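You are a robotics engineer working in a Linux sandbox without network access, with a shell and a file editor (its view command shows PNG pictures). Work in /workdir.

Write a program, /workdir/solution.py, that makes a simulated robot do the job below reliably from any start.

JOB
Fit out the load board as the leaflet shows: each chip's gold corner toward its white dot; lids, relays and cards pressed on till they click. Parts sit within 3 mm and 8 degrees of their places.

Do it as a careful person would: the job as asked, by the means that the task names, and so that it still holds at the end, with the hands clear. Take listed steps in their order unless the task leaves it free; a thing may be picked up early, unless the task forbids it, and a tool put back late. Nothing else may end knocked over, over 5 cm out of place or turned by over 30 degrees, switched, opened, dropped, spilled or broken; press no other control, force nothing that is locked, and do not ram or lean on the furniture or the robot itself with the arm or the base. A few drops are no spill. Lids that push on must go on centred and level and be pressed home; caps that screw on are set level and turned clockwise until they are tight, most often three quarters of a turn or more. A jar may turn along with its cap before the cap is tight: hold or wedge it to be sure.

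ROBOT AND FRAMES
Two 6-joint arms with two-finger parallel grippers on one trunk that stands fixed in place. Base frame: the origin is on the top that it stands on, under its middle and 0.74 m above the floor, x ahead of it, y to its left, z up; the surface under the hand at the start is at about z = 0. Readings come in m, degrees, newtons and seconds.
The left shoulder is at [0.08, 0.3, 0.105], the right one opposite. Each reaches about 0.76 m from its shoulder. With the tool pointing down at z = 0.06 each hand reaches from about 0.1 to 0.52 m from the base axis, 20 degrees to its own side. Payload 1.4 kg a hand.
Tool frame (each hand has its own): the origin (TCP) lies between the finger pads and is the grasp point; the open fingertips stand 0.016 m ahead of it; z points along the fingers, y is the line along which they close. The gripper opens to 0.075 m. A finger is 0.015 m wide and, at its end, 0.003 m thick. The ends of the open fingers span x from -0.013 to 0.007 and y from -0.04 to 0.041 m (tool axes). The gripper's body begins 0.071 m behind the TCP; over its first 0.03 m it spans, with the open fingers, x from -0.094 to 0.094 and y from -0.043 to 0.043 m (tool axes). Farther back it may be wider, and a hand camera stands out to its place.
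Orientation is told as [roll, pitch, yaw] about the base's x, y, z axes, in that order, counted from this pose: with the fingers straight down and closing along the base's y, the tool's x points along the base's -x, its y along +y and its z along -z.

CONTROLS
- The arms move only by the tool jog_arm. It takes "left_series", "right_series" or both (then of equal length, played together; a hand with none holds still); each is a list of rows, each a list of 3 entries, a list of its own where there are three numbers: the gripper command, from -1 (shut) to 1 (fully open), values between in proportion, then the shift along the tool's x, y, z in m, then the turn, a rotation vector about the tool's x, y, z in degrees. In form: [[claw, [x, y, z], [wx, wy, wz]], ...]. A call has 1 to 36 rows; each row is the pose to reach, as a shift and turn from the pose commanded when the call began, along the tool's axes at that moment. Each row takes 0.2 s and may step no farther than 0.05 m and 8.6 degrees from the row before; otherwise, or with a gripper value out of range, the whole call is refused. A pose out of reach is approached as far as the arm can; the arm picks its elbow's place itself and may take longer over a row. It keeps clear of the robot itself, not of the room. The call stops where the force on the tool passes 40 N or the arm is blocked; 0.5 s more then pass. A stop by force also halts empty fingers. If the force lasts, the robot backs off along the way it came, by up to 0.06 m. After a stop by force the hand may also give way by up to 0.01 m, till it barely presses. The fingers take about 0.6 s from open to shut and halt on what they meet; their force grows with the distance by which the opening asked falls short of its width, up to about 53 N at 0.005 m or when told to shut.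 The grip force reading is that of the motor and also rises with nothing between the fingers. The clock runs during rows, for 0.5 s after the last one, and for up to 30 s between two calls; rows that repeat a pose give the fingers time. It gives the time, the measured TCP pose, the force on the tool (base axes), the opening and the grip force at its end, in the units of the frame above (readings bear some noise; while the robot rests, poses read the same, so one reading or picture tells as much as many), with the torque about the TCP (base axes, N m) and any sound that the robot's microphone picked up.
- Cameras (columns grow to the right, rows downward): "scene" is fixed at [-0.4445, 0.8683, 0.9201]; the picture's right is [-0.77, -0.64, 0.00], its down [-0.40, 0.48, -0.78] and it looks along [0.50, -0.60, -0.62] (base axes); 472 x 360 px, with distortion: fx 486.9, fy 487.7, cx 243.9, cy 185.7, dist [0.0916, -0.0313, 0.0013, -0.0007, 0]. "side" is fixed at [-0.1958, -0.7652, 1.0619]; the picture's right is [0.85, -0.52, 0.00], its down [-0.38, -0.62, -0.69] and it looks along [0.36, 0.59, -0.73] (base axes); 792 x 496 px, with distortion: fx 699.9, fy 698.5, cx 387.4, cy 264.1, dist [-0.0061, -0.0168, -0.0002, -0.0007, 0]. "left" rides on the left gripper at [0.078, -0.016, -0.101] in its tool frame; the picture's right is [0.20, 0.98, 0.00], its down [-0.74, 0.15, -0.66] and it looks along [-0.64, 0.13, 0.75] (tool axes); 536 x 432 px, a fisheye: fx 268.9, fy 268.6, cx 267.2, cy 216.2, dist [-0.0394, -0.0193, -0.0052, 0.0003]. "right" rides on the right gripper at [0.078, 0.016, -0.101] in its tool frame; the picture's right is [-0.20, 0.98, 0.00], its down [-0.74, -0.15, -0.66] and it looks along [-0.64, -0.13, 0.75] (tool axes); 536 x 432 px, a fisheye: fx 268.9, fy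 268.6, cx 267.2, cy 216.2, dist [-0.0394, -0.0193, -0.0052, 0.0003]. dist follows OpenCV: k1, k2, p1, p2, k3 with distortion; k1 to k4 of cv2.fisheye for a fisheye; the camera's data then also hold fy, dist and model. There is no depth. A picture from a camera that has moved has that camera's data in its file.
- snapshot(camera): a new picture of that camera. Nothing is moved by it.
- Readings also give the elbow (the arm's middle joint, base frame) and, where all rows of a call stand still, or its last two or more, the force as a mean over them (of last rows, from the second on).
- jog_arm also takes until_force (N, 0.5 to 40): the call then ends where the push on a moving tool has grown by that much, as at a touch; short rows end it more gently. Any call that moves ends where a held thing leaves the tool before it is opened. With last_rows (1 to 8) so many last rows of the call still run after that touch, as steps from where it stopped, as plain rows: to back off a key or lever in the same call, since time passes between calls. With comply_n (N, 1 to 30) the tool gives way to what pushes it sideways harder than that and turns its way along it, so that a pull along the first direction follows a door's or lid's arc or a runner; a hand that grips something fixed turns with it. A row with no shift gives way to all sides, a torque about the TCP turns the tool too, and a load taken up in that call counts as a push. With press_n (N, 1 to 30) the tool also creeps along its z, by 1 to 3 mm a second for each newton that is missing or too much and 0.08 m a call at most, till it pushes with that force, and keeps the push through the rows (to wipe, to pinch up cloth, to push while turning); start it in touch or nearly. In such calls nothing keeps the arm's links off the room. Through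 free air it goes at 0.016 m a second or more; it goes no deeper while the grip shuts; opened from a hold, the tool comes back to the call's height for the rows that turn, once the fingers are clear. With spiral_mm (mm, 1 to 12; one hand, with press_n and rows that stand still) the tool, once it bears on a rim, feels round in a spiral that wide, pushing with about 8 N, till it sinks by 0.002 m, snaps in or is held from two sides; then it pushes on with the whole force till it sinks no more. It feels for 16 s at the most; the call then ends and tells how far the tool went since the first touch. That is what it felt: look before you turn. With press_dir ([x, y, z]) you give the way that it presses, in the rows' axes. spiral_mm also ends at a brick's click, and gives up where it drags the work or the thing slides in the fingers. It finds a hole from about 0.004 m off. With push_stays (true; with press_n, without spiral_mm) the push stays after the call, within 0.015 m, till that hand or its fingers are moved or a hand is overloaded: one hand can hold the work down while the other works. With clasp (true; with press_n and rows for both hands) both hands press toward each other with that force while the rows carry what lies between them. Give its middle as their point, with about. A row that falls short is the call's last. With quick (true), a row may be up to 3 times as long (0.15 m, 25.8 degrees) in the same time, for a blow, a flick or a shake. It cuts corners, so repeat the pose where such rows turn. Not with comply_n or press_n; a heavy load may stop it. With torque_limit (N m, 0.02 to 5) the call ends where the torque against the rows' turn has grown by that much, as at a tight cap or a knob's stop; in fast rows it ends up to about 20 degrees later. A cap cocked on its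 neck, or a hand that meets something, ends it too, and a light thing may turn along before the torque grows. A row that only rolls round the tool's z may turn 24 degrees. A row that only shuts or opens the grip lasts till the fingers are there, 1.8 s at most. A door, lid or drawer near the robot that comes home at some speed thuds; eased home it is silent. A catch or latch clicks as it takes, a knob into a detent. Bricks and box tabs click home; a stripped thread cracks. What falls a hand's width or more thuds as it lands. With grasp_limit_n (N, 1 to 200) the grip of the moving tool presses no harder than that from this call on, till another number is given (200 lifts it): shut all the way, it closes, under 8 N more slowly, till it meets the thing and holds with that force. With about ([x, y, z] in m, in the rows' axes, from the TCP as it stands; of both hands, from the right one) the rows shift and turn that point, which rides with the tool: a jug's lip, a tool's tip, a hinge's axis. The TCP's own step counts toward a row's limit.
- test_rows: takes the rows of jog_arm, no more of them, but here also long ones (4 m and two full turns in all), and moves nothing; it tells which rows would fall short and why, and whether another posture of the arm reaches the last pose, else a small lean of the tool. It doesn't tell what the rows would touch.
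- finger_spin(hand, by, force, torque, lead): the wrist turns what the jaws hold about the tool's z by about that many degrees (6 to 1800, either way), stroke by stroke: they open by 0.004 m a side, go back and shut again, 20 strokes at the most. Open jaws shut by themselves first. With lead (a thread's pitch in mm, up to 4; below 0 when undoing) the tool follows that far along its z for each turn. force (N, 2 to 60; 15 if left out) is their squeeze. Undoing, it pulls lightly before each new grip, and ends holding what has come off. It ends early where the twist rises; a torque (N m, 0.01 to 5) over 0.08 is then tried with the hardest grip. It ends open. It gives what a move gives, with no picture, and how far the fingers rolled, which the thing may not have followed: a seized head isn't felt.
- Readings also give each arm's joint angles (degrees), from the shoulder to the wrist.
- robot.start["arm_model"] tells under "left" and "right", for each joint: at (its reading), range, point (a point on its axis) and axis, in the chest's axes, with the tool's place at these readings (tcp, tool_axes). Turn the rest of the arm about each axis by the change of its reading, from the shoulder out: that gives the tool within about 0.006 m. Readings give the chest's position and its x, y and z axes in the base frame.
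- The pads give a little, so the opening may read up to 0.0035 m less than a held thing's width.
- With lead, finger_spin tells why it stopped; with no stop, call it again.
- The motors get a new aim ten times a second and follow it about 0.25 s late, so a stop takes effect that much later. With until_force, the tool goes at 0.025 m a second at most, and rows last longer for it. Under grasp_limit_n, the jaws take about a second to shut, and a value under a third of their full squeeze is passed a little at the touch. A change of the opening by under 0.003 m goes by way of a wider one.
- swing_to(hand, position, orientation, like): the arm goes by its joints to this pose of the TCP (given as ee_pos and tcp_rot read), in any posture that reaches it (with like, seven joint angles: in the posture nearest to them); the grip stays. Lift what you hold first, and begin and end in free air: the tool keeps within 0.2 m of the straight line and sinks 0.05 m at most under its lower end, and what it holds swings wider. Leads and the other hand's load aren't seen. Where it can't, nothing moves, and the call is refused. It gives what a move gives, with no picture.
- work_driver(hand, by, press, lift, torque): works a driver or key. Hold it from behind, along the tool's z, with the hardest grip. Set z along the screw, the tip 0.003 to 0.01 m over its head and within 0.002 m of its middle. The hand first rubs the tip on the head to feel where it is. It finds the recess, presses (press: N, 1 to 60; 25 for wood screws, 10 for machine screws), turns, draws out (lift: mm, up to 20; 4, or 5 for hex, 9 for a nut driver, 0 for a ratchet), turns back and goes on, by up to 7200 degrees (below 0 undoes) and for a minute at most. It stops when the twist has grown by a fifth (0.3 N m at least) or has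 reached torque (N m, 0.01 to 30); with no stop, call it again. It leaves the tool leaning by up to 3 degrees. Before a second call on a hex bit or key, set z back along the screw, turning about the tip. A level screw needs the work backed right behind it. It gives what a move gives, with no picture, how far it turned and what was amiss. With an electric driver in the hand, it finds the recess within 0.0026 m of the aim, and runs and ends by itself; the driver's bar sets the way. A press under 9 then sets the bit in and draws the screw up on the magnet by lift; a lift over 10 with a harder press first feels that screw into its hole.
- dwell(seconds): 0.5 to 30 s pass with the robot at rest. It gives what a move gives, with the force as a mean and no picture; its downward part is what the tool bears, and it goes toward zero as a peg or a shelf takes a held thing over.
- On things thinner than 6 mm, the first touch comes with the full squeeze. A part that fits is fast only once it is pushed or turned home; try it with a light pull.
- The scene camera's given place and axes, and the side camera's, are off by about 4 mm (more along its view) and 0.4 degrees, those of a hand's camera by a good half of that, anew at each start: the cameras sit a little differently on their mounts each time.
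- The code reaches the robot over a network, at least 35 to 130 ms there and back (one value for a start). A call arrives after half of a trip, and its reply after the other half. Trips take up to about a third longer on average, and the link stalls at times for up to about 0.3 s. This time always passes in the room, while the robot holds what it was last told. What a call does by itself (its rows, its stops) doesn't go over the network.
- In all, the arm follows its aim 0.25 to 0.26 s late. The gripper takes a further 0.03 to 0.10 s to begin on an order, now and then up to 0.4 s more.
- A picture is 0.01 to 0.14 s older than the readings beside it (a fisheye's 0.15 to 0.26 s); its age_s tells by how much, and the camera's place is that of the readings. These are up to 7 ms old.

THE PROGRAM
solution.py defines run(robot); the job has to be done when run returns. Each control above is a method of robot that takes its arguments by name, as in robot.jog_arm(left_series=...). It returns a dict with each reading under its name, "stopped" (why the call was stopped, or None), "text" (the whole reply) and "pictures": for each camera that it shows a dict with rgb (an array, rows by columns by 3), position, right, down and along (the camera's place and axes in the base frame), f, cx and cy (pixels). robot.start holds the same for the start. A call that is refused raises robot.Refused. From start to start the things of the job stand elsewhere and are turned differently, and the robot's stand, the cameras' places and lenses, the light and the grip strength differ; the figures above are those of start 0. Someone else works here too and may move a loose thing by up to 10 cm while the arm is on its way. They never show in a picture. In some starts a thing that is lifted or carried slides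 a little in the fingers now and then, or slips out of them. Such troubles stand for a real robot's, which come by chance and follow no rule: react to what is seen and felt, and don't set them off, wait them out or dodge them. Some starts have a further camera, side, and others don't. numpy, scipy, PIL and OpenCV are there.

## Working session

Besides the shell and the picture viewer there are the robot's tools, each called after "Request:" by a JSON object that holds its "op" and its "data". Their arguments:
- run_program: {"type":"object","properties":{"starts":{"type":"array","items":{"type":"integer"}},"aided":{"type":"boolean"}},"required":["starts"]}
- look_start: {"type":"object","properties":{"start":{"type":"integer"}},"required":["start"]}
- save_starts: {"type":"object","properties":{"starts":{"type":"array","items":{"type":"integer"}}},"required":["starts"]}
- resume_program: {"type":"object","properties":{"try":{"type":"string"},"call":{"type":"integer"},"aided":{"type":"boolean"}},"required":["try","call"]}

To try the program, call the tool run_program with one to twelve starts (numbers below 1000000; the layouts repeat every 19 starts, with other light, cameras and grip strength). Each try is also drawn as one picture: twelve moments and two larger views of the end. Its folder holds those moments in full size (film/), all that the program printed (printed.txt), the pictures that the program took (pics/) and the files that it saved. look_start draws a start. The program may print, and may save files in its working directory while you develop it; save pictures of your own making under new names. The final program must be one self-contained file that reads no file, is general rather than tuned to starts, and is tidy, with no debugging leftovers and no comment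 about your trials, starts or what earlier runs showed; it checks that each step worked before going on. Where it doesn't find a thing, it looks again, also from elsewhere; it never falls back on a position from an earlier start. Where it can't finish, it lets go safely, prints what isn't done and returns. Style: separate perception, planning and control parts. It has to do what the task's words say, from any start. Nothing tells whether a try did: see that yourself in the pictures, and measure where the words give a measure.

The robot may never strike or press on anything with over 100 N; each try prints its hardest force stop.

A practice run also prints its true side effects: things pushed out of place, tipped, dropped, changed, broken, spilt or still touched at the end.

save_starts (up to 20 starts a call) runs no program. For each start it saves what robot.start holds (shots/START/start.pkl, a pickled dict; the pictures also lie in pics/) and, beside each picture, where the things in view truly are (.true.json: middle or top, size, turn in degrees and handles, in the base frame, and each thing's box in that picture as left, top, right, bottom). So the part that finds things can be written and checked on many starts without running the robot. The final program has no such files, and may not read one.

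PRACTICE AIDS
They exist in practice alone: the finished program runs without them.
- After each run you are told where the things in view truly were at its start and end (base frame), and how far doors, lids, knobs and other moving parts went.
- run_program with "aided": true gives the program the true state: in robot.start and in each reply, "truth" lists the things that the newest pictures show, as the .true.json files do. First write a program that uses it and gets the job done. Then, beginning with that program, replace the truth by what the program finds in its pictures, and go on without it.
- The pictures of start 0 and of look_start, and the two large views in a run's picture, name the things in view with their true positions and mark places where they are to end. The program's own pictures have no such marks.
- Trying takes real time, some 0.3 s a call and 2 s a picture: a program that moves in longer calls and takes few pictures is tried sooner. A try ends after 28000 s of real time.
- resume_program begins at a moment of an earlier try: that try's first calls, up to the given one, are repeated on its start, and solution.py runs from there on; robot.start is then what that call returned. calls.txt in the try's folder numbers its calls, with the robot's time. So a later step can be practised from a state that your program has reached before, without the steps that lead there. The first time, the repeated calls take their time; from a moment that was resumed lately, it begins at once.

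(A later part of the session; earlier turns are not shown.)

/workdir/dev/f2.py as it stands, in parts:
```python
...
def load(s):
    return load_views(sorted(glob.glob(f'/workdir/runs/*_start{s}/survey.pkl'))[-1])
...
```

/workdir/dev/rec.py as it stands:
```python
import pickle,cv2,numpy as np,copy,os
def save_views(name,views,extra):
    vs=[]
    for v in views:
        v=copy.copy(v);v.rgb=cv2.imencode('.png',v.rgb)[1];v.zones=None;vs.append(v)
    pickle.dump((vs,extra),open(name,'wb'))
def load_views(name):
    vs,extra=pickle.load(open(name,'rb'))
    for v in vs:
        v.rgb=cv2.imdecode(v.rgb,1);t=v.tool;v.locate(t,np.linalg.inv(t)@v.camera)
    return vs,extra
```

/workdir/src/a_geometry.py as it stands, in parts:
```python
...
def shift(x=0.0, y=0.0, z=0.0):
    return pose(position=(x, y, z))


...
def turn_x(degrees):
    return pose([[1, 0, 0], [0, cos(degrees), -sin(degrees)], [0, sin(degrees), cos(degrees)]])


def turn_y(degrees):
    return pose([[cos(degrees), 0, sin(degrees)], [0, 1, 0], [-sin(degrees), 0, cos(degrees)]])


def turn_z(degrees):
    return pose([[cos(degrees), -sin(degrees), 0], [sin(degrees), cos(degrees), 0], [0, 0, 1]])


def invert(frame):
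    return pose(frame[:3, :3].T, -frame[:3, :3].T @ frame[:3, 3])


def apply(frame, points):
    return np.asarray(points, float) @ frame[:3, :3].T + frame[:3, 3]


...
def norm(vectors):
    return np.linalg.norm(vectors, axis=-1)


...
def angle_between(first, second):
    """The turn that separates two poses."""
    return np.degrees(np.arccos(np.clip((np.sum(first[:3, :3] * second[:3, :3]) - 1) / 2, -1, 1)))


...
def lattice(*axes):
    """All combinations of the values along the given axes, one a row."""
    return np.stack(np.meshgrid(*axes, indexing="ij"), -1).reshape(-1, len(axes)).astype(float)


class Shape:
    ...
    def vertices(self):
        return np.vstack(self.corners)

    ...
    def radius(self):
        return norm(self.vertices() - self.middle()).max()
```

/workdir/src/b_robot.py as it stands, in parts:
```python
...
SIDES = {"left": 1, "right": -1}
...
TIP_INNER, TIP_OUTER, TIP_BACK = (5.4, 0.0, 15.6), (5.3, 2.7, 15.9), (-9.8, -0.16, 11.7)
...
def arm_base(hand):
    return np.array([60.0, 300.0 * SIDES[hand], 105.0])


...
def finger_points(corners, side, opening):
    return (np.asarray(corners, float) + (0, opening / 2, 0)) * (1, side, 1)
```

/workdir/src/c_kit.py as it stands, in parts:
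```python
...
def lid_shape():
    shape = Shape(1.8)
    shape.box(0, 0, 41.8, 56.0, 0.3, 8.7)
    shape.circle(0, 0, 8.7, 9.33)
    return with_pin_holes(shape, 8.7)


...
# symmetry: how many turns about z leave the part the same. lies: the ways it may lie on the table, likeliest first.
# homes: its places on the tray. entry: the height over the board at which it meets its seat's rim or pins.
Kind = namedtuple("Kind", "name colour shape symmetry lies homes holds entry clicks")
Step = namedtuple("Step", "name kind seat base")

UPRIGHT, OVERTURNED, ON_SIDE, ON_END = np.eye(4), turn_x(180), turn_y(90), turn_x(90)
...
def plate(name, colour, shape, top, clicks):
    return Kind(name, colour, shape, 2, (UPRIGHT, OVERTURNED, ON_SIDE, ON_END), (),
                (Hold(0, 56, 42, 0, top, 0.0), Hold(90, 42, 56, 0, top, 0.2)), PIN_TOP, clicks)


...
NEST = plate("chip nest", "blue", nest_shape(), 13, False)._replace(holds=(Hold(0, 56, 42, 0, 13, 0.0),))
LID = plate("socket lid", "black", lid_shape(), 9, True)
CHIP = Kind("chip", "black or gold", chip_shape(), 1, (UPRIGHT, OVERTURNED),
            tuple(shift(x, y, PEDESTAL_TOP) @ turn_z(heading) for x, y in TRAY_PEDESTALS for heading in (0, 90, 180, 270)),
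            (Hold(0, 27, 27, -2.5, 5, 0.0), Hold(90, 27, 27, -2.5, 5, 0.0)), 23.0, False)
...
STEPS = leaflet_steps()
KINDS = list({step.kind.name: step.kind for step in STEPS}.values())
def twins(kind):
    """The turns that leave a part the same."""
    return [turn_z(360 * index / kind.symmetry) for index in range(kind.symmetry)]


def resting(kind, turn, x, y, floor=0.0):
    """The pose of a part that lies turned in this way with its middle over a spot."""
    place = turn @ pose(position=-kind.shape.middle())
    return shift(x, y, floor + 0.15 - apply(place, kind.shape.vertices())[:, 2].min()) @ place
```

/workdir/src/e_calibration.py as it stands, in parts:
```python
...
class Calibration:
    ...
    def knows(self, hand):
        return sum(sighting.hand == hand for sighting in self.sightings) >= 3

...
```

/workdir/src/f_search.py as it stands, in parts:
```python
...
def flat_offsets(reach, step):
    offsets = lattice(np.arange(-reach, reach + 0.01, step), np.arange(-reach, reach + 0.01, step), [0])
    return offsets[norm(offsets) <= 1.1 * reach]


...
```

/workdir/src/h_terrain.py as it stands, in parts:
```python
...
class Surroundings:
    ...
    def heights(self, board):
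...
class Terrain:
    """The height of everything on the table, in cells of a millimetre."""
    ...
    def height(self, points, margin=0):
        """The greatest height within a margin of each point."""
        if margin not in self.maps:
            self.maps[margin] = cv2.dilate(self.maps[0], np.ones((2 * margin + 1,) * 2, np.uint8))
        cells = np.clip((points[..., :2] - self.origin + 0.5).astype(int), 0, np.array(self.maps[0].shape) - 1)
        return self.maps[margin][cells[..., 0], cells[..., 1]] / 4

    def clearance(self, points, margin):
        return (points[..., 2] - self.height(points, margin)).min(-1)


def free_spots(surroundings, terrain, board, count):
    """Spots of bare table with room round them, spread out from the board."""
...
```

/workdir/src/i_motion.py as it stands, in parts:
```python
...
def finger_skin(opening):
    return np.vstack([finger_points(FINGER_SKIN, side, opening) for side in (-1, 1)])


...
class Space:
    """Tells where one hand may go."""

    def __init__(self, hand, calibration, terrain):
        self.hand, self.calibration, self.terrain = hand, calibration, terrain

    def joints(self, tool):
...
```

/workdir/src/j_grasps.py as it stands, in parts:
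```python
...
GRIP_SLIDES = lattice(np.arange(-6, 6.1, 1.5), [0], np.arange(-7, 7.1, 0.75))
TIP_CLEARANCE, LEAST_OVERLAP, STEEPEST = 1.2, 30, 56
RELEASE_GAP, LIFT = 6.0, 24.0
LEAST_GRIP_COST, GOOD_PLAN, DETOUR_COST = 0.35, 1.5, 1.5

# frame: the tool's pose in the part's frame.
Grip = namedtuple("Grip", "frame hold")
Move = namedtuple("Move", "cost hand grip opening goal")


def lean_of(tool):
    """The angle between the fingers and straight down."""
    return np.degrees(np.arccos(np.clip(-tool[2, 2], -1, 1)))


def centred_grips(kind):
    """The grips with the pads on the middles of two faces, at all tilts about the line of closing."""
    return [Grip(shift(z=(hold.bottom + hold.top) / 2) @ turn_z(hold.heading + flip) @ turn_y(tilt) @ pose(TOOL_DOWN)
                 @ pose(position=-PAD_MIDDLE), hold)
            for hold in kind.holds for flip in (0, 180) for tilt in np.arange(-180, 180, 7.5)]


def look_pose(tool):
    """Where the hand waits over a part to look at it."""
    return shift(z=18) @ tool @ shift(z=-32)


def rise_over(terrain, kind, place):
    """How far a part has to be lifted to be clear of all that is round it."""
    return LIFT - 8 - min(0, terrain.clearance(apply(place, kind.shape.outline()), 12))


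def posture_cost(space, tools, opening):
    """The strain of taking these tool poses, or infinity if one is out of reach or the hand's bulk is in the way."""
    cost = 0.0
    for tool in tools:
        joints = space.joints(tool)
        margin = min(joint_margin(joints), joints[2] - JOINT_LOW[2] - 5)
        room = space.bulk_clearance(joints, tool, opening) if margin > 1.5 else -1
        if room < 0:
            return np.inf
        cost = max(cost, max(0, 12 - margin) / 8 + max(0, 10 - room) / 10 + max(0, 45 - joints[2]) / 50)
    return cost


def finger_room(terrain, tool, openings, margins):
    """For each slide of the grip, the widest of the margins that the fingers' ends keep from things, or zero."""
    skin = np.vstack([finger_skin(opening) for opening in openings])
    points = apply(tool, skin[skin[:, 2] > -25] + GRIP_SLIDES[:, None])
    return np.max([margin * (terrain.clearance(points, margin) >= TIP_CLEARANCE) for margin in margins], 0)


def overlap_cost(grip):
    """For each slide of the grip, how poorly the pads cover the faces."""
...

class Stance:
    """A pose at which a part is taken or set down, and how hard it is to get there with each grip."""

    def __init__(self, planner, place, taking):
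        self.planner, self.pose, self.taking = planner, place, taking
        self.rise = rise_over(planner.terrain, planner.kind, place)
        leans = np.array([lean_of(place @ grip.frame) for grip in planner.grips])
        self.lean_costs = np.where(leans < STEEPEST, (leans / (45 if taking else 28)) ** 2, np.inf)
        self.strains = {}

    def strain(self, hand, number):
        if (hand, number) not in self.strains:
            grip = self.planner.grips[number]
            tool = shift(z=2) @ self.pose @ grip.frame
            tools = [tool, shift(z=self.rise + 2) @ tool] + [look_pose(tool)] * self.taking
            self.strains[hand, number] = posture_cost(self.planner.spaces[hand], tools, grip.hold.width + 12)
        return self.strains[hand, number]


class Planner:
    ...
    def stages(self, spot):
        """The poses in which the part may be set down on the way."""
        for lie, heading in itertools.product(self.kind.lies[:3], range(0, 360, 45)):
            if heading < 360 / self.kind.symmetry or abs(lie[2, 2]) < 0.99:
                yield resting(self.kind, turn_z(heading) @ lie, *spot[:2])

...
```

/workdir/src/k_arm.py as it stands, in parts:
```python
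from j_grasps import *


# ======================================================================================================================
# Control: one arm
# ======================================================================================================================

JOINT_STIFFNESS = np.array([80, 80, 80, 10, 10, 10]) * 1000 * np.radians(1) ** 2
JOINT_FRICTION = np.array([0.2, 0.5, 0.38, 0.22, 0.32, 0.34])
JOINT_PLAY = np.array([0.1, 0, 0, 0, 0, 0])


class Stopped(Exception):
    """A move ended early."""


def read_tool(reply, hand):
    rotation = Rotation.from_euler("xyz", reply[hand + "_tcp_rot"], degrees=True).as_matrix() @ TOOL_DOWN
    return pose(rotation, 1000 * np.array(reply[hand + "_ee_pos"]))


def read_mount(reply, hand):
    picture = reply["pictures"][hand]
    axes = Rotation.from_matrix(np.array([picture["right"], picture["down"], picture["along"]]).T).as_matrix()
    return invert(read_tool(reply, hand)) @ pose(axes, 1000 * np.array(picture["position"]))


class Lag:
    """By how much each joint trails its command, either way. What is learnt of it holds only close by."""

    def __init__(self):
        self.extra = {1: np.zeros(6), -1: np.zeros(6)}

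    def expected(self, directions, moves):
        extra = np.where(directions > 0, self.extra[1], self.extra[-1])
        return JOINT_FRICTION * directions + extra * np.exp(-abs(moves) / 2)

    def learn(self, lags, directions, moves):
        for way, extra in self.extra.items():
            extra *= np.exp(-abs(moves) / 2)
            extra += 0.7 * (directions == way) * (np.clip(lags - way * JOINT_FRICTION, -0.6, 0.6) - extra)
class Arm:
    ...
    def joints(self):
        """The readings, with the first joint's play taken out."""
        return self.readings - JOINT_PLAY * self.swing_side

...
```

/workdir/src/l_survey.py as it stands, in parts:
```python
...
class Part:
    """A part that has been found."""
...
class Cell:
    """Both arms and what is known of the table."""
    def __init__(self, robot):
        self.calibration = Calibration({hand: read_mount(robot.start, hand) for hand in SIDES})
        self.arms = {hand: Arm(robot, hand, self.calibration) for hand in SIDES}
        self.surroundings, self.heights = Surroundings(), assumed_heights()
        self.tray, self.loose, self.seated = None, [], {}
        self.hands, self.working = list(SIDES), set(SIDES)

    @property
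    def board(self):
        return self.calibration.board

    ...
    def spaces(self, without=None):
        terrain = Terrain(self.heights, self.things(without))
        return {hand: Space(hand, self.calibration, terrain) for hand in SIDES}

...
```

View /workdir/v/sv.png

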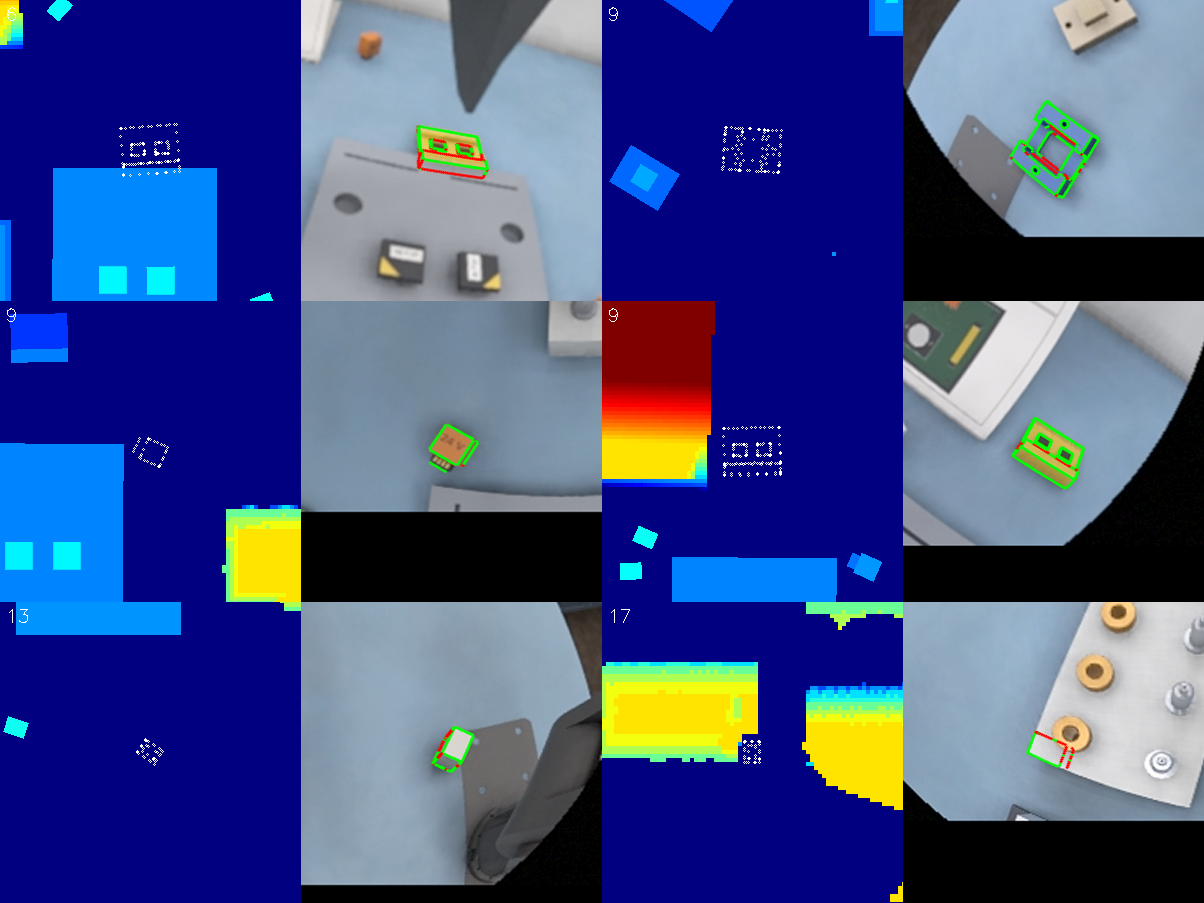

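```bash
cd /workdir; cp -r src /tmp/src_bak1; python - <<'E'
import re
p='src/c_kit.py';s=open(p).read()
s=s.replace('''# homes: its places on the tray. entry: the height over the board at which it meets its seat's rim or pins.
Kind = namedtuple("Kind", "name colour shape symmetry lies homes holds entry clicks")''','''# homes: its places on the tray. entry: the height over the board at which it meets its seat's rim or pins.
# bore: the radius of a hole through its middle.
Kind = namedtuple("Kind", "name colour shape symmetry lies homes holds entry clicks bore", defaults=(0.0,))''')
s=s.replace('''LID = plate("socket lid", "black", lid_shape(), 9, True)''','''LID = plate("socket lid", "black", lid_shape(), 9, True)._replace(bore=9.3)''')
open(p,'w').write(s)

p='src/j_grasps.py';s=open(p).read()
s=s[:s.index('class Stance:')]
s=s.replace('''LEAST_GRIP_COST, GOOD_PLAN, DETOUR_COST = 0.35, 1.5, 1.5

# frame: the tool's pose in the part's frame.
Grip = namedtuple("Grip", "frame hold")
Move = namedtuple("Move", "cost hand grip opening goal")
''','''LEAST_GRIP_COST, GOOD_PLAN, DETOUR_COST, HARD_PICK = 0.35, 1.5, 1.5, 4.5
SKEWS = [turn_z(turn) @ turn_x(roll) @ turn_y(lean) for turn, roll, lean in sorted(
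    lattice((0, -15, 15, -30, 30), (0, -14, 14), (0, -14, 14))[1:], key=norm)]

# frame: the tool's pose in the part's frame. skew: the turn that the closing jaws give the part, in its own frame.
Grip = namedtuple("Grip", "frame hold")
Move = namedtuple("Move", "cost hand grip opening goal skew final", defaults=(np.eye(4), False))
''')
s=s.replace('''def posture_cost(space, tools, opening):
    """The strain of taking these tool poses, or infinity if one is out of reach or the hand's bulk is in the way."""
    cost = 0.0
''','''def posture_cost(space, tools, opening):
    """The strain of taking these tool poses, or infinity if one is out of reach or the hand's bulk is in the way."""
    cost = 0.0
''').replace('''max(0, 45 - joints[2]) / 50)
    return cost
''','''max(0, 45 - joints[2]) / 50)
    return cost + space.bad_luck(tools[0])
''')
s+='''def stages(kind, spot, lies):
    """The poses in which a part may be set down at a spot."""
    return [resting(kind, turn_z(heading) @ lie, *spot[:2]) for lie in lies for heading in range(0, 360, 45)
            if heading < 360 / kind.symmetry or abs(lie[2, 2]) < 0.99]


def placing_cost(space, kind, grip, place):
    """How hard it is to bring a part that is held in a certain way to a place."""
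    tool = shift(z=2) @ place @ grip.frame
    if lean_of(tool) > STEEPEST + 8:
        return np.inf
    tools = [tool, shift(z=rise_over(space.terrain, kind, place)) @ tool]
    return (lean_of(tool) / 28) ** 2 + posture_cost(space, tools, grip.hold.width + RELEASE_GAP)


def refuge(space, kind, grip, spots):
    """The nearest good pose in which to set a held part down, or None."""
    for spot in spots:
        cost, _, place = min((placing_cost(space, kind, grip, place), index, place)
                             for index, place in enumerate(stages(kind, spot, kind.lies[:3])))
        if cost < 6:
            return place
    return None


class Stance:
    """A pose at which a part is taken or set down, and how hard it is to get there with each grip."""

    def __init__(self, planner, place, taking):
        self.planner, self.pose, self.taking = planner, place, taking
        self.rise = rise_over(planner.terrain, planner.kind, place)
        leans = np.degrees(np.arccos(np.clip(-planner.directions @ place[2, :3], -1, 1)))
        self.lean_costs = np.where(leans < STEEPEST, (leans / (45 if taking else 28)) ** 2, np.inf)
        self.strains = {}

    def strain(self, hand, number):
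        if (hand, number) not in self.strains:
            grip = self.planner.grips[number]
            tool = shift(z=2) @ self.pose @ grip.frame
            tools = [tool, shift(z=self.rise + 2) @ tool] + [look_pose(tool)] * self.taking
            self.strains[hand, number] = posture_cost(self.planner.spaces[hand], tools, grip.hold.width + 12)
        return self.strains[hand, number]


class FreeAir:
    """A stance that suits every grip."""

    pose, lean_costs = shift(z=900), 0.0

    @staticmethod
    def strain(hand, number):
        return 0.0


class Planner:
    """Finds how to take one part where it lies and bring it to a seat."""

    def __init__(self, spaces, kind, place, seat):
        self.spaces, self.kind = spaces, kind
        self.terrain = next(iter(spaces.values())).terrain
        self.grips = centred_grips(kind)
        self.directions = np.array([grip.frame[:3, 2] for grip in self.grips])
        self.start = Stance(self, place, True)
        self.seats = [Stance(self, seat @ twin, False) for twin in twins(kind)[:2]]
        self.pick_cost = self.cost_of_taking(self.start)
        self.direct = self.best_move(self.start, self.seats) if self.pick_cost < np.inf else None

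    def fitted(self, hand, grip, start, goal):
        """Slides a grip to where it holds best while the fingers have room at both ends of the move."""
        width, best = grip.hold.width, Move(np.inf, hand, grip, 0, goal)
        room = finger_room(self.terrain, goal @ grip.frame, (width, width + RELEASE_GAP), (1, 2, 3))
        costs = grip.hold.cost + overlap_cost(grip) + np.array([np.inf, 0.5, 0.2, 0])[room]
        for gap, gap_cost in ((16, 0), (10, 0.3), (6, 0.8)):
            if costs.min() + gap_cost < best.cost:
                room = finger_room(self.terrain, start @ grip.frame, (width + 2, width + gap), (1, 2, 3))
                total = costs + gap_cost + np.array([np.inf, 1.2, 0.4, 0])[room]
                if total.min() < best.cost:
                    slid = grip._replace(frame=grip.frame @ pose(position=GRIP_SLIDES[total.argmin()]))
                    best = Move(total.min(), hand, slid, width + gap, goal)
        return best

    def best_move(self, start, goals, limit=np.inf):
        """The cheapest move under the limit from one stance to any of the others, or None."""
        best = None
        for bound, number, index in sorted((cost, number, index) for index, goal in enumerate(goals)
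                                           for number, cost in enumerate(start.lean_costs + goal.lean_costs)):
            if bound + LEAST_GRIP_COST >= limit:
                break
            goal = goals[index]
            first, second = (goal, start) if goal in self.seats else (start, goal)
            strain, hand = min((first.strain(hand, number) + second.strain(hand, number)
                                if first.strain(hand, number) < limit else np.inf, hand) for hand in self.spaces)
            if bound + strain + LEAST_GRIP_COST < limit:
                move = self.fitted(hand, self.grips[number], start.pose, goal.pose)
                if bound + strain + move.cost < limit:
                    limit = bound + strain + move.cost
                    best = move._replace(cost=limit, final=goal in self.seats)
        return best

    def cost_of_taking(self, stance):
        move = self.best_move(stance, [FreeAir])
        return move.cost if move else np.inf

    def useful_lies(self):
        """An upright part stays upright on its way."""
        return self.kind.lies[:1 if self.start.pose[2, 2] > 0.9 and self.kind.lies[0] is UPRIGHT else 3]

    def by_stage(self, groups, limit):
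        """The first move of the cheapest way under the limit that leads over one of the stages, or None."""
        best, patience = None, 3
        for group in groups:
            if limit < GOOD_PLAN or not patience:
                break
            for stage in group:
                onward = self.best_move(Stance(self, stage, True), self.seats, limit - LEAST_GRIP_COST / 2)
                there = onward and self.best_move(self.start, [Stance(self, stage, False)], 2 * (limit - onward.cost))
                if there:
                    best, limit = there, onward.cost + there.cost / 2
            patience -= limit < np.inf
        return best

    def fetching(self, spots):
        """A move that just brings a part nearer, if need be with jaws that meet it askew, or None."""
        middle = pose(position=self.kind.shape.middle())
        small = self.kind.shape.radius() < 28
        for turn in [np.eye(4)] + SKEWS * small:
            skew = middle @ turn @ invert(middle)
            start = Stance(self, self.start.pose @ skew, True)
            for spot in spots * (self.cost_of_taking(start) < np.inf):
                goals = [Stance(self, stage, False) for stage in stages(self.kind, spot, self.useful_lies())]
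                move = self.best_move(start, goals, 2 * HARD_PICK)
                if move:
                    return move._replace(skew=skew)
        return None

    def next_move(self, spots, perches, detours):
        """The part's next move, into its seat or to a spot or perch on the way there, or None."""
        move = self.direct
        if self.pick_cost < np.inf:
            groups = [perches] + [stages(self.kind, spot, self.useful_lies()) for spot in spots]
            move = self.by_stage(groups, move.cost - DETOUR_COST * (1 + detours) if move else np.inf) or move
        return move or self.fetching(spots)
'''
open(p,'w').write(s)

open('src/j_touches.py','w').write('''from j_grasps import *


# ======================================================================================================================
# Planning: pressing and dragging with the fingertips
# ======================================================================================================================

FINGERTIP = np.array([TIP_INNER, TIP_OUTER, (-8.5, 0, 15), (-8.5, 2.7, 15), TIP_BACK])
DRAGS = np.array([length * np.array([cos(heading), sin(heading), 0])
                  for length in (35, 65, 95) for heading in range(0, 360, 30)])

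# tool: the tool's pose when the fingertips touch the part. way: how far they then draw it.
Touch = namedtuple("Touch", "cost hand tool opening way")


def orientations(leans):
    """Tool orientations with the fingers leaning by these angles, to all sides."""
    return [turn_z(side) @ turn_y(lean) @ turn_z(heading - side) @ pose(TOOL_DOWN)
            for lean in leans for side in range(0, 360 if lean else 1, 30) for heading in range(0, 360, 30)]


def touching(orientation, point, opening):
    """The tool pose that sets the fingers' lowest corners on a point."""
    corners = apply(orientation, np.vstack([finger_points(FINGERTIP, side, opening) for side in (-1, 1)]))
    return pose(position=point - corners[corners[:, 2] < corners[:, 2].min() + 1.2].mean(0)) @ orientation


def touch_cost(space, tools, opening):
    skin = finger_skin(opening)
    if min(space.terrain.clearance(apply(tool, skin[skin[:, 2] > -25]), 2) for tool in tools) < TIP_CLEARANCE:
        return np.inf
    return (lean_of(tools[0]) / 30) ** 2 + posture_cost(space, tools + [shift(z=LIFT) @ tool for tool in tools], opening)


def plan_press(spaces, kind, place):
    """How to press straight down on a part that stands in its seat, or None."""
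    top = apply(place, (0, 0, kind.shape.vertices()[:, 2].max()))
    opening = 2 * kind.bore + 8 if kind.bore else 0.0
    for leans in ((0,), (10, 20)):
        tools = [touching(orientation, top, opening) for orientation in orientations(leans)]
        options = [Touch(touch_cost(space, [tool], opening), hand, tool, opening, np.zeros(3))
                   for hand, space in spaces.items() for tool in tools]
        best = min(options, key=lambda touch: touch.cost)
        if best.cost < np.inf:
            return best
    return None


def top_points(kind, place):
    """A few points on a lying part's highest faces, well apart and away from their rims."""
    own = Terrain(np.zeros(MAP_CELLS.shape[:2]), [(kind.shape, place)])
    middle = apply(place, kind.shape.middle())
    points = middle + flat_offsets(30, 1.5)
    points[:, 2] = own.height(points)
    level = own.height(points[:, None] + flat_offsets(4, 4) * 1.1).min(1) > points[:, 2].max() - 1.5
    points = points[level & (norm((points - middle)[:, :2]) >= (kind.bore and kind.bore + 5))]
    chosen = []
    for point in points[np.argsort(norm(points - middle))]:
        if all(norm(point - other) > 16 for other in chosen):
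            chosen.append(point)
    return chosen


def slides_freely(terrain, kind, place, way):
    """Whether a part meets nothing on a way that it does not already rest on."""
    outline = apply(place, kind.shape.outline())
    allowed = np.maximum(terrain.height(outline, 5), np.maximum(3, outline[:, 2] - 2))
    return all((terrain.height(outline + share * way, 3) <= allowed).all() for share in np.linspace(0.15, 1.1, 9))


def plan_drag(planner, spots):
    """How to draw a part that is hard to take to where it is easier, or None."""
    kind, place, spaces = planner.kind, planner.start.pose, planner.spaces
    starts = [Touch(touch_cost(space, [tool], 0.0), hand, tool, 0.0, None)
              for point in top_points(kind, place) for hand, space in spaces.items()
              if norm(point - arm_base(hand)) < 640
              for tool in (touching(orientation, point, 0.0) for orientation in orientations((0, 14, 26, 35, 42)))]
    starts = sorted((touch for touch in starts if touch.cost < np.inf), key=lambda touch: touch.cost)

    def hardship(way):
        there = pose(position=way) @ place
        astray = min((norm((spot - there[:3, 3])[:2]) for spot in spots), default=0.0)
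        return min(planner.cost_of_taking(Stance(planner, there, True)), 2 * HARD_PICK) + astray / 150 + norm(way) / 200

    ways = [way for way in DRAGS if starts and slides_freely(planner.terrain, kind, place, way)]
    best, limit = None, hardship(np.zeros(3)) + 0.3
    for cost, way in sorted(((hardship(way), way) for way in ways), key=lambda option: option[0]):
        for touch in starts[:60]:
            if cost + touch.cost / 4 >= limit:
                break
            tools = [pose(position=share * way) @ touch.tool for share in (0, 0.55, 1.1)]
            total = cost + touch_cost(spaces[touch.hand], tools, 0.0) / 4
            if total < limit:
                best, limit = touch._replace(cost=total, way=way), total
    return best
''')
p='src/k_arm.py';s=open(p).read()
s=s.replace('from j_grasps import *','from j_touches import *')
open(p,'w').write(s)
p='src/i_motion.py';s=open(p).read()
s=s.replace('''    def __init__(self, hand, calibration, terrain):
        self.hand, self.calibration, self.terrain = hand, calibration, terrain
''','''    def __init__(self, hand, calibration, terrain, mishaps):
        self.hand, self.calibration, self.terrain, self.mishaps = hand, calibration, terrain, mishaps

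    def bad_luck(self, tool):
        """An extra cost for poses near those at which something went wrong."""
        return sum(2.0 for other in self.mishaps if norm(tool[:3, 3] - other[:3, 3]) < 20 and angle_between(tool, other) < 10)
''')
open(p,'w').write(s)
p='src/l_survey.py';s=open(p).read()
s=s.replace('''        self.hands, self.working = list(SIDES), set(SIDES)
''','''        self.hands, self.working = list(SIDES), set(SIDES)
        self.mishaps = {hand: [] for hand in SIDES}
''').replace("Space(hand, self.calibration, terrain)","Space(hand, self.calibration, terrain, self.mishaps[hand])")
open(p,'w').write(s)
E
cat > dev/g1.py <<'E'
from f5 import *
KN={k.name:k for k in KINDS}
def world(s):
    vs,ex=load_views(f'sv/{s}.pkl');cal=ex['cal'];su,known=pickle.load(open(f'sv/su{s}.pkl','rb'));tr,found=pickle.load(open(f'sv/found{s}.pkl','rb'))
    c=Cell.__new__(Cell);c.calibration=cal;c.surroundings=su;c.heights=su.heights(cal.board);c.tray=tr.pose;c.seated={};c.loose=[Part(KN[n],m.pose) for n,ok,m in found];c.mishaps={h:[] for h in SIDES}
    c.hands=[h for h in SIDES if cal.knows(h)]
    return c,vs
def solve(c,p,st):
    txt='';t=time.time()
    for hop in range(5):
        sp={h:x for h,x in c.spaces(p).items() if h in c.hands};P=Planner(sp,p.kind,p.pose,c.board@st.seat);spots=free_spots(c.surroundings,P.terrain,c.board,16)
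        per=[c.tray@h for h in CHIP.homes if P.terrain.height((c.tray@h)[:3,3])<24] if p.kind is CHIP else []
        m=P.next_move(spots,per,hop)
        if m is None or (P.pick_cost>HARD_PICK and P.pick_cost<np.inf):
            d=plan_drag(P,spots)
            if d: txt+=' DRAG%s%.1f(%d,%s)'%(d.hand[0],d.cost,lean_of(d.tool),d.way[:2].round());p.pose=pose(position=d.way)@p.pose;continue
        if m is None: txt+=' NONE@%d,%d'%tuple(p.middle[:2]);break
        txt+=' %s%.1f(%d/%d,g%d%s)'%(m.hand[0],m.cost,lean_of(p.pose@m.skew@m.grip.frame),lean_of(m.goal@m.grip.frame),m.opening-m.grip.hold.width,'' if angle_between(m.skew,np.eye(4))<1 else ' skew%d'%angle_between(m.skew,np.eye(4)))
        p.pose=m.goal
        if m.final: break
    return st.kind.name.split()[-1][:3]+txt+('[%ds]'%(time.time()-t) if time.time()-t>3 else '')
def one(a):
    s,*xy=map(int,a.split(','));c,vs=world(s);out=[];t0=time.time()
    if xy:
        p=min(c.loose,key=lambda p:norm(p.middle[:2]-xy));print(a,solve(c,p,[st for st in STEPS if st.kind is p.kind][-1]),flush=True);return
    for st in STEPS:
        for p in [p for p in c.loose if p.kind is st.kind][:1]:
            r=solve(c,p,st);c.loose.remove(p);c.seated[st.name]=st
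            if r.count('(')>1 or '[' in r or 'NONE' in r: out.append(r)
    print(s,round(time.time()-t0),'s:',' | '.join(out),flush=True)
if __name__=='__main__':
    from multiprocessing import Pool
    Pool(2).map(one,sys.argv[1:] or [str(i) for i in range(19)],1)
E
cd dev; head -5 f2.py; time python g1.py 0,526,392 0,559,-148 0,143,-292 2,544,-484 5,64,433 5,179,16 6,412,-93 9,111,421 9,403,-190 9,517,-79 13,104,-380
```

```text
import os;os.environ['OMP_NUM_THREADS']='1'
import sys,time,glob;sys.path[:0]=['/workdir/src']
from l_survey import *
from rec import *
from viz import sheet
9,403,-190 rel r0.5(0/0,g16) l5.4(37/52,g16)[4s]multiprocessing.pool.RemoteTraceback: 
"""
Traceback (most recent call last):
  File "/workdir/dev/g1.py", line 25, in one
    p=min(c.loose,key=lambda p:norm(p.middle[:2]-xy));print(a,solve(c,p,[st for st in STEPS if st.kind is p.kind][-1]),flush=True);return
                                                              ~~~~~^^^^^^^^^^^^^^^^^^^^^^^^^^^^^^^^^^^^^^^^^^^^^^^^^^^
  File "/workdir/dev/g1.py", line 13, in solve
    m=P.next_move(spots,per,hop)
  File "/workdir/src/j_grasps.py", line 218, in next_move
    return move or self.fetching(spots)
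                   ~~~~~~~~~~~~~^^^^^^^
  File "/workdir/src/j_grasps.py", line 202, in fetching
    for turn in [np.eye(4)] + SKEWS * small:
                              ~~~~~~^~~~~~~
TypeError: can't multiply sequence by non-int of type 'numpy.bool'
"""

The above exception was the direct cause of the following exception:

Traceback (most recent call last):
  File "/workdir/dev/g1.py", line 33, in <module>
    Pool(2).map(one,sys.argv[1:] or [str(i) for i in range(19)],1)
    ~~~~~~~~~~~^^^^^^^^^^^^^^^^^^^^^^^^^^^^^^^^^^^^^^^^^^^^^^^^^^^
TypeError: can't multiply sequence by non-int of type 'numpy.bool'

real	0m9.098s
user	0m12.126s
sys	0m1.361s
```

```bash
cd /workdir; python - <<'E'
p='src/j_grasps.py';s=open(p).read()
s=s.replace('''        small = self.kind.shape.radius() < 28
        for turn in [np.eye(4)] + SKEWS * small:
            skew = middle @ turn @ invert(middle)
            start = Stance(self, self.start.pose @ skew, True)
            for spot in spots * (self.cost_of_taking(start) < np.inf):
''','''        for turn in [np.eye(4)] + (SKEWS if self.kind.shape.radius() < 28 else []):
            skew = middle @ turn @ invert(middle)
            start = Stance(self, self.start.pose @ skew, True)
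            if self.cost_of_taking(start) == np.inf:
                continue
            for spot in spots:
''')
open(p,'w').write(s)
E
cd dev; python -c "
from f2 import *
print([(k.name,round(k.shape.radius(),1)) for k in KINDS])"; time python g1.py 0,526,392 0,559,-148 0,143,-292 2,544,-484 5,64,433 5,179,16 6,412,-93 9,111,421 9,517,-79 13,104,-380
```

```text
[('contact block', np.float64(35.8)), ('chip nest', np.float64(35.5)), ('chip', np.float64(19.2)), ('socket lid', np.float64(35.2)), ('heat sink', np.float64(21.3)), ('orange relay', np.float64(19.7)), ('white relay', np.float64(19.7)), ('red card', np.float64(36.9)), ('yellow card', np.float64(36.9))]
0,559,-148 rel r1.0(14/0,g16 skew20) l0.4(0/0,g16)
0,526,392 lid DRAGl1.6(14,[-82.  47.]) l0.6(0/0,g16)[15s]
2,544,-484 car DRAGr3.3(14,[-82.  47.]) r2.3(7/7,g16) l6.1(29/52,g16)[13s]
0,143,-292 car DRAGr3.1(0,[30. 17.]) r3.4(14/14,g16) l4.5(44/37,g16)[27s]
5,64,433 lid DRAGl1.1(0,[33. 56.]) l0.6(0/0,g16)[36s]
5,179,16 car DRAGl1.3(0,[-56.  32.]) l1.1(9/7,g16) l4.5(44/37,g16)[63s]
6,412,-93 car DRAGr1.0(0,[ 30. -18.]) r1.0(1/7,g16) r6.5(29/52,g16)[35s]
9,111,421 nes DRAGl0.8(0,[35.  0.]) l0.4(0/0,g16)[16s]
9,517,-79 car DRAGr1.6(14,[-56. -33.]) l6.7(35/45,g16)[12s]
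13,104,-380 rel DRAGr1.3(35,[65.  0.]) r0.4(0/0,g16)[14s]
real	2m8.803s
user	3m6.246s
sys	0m1.386s
```

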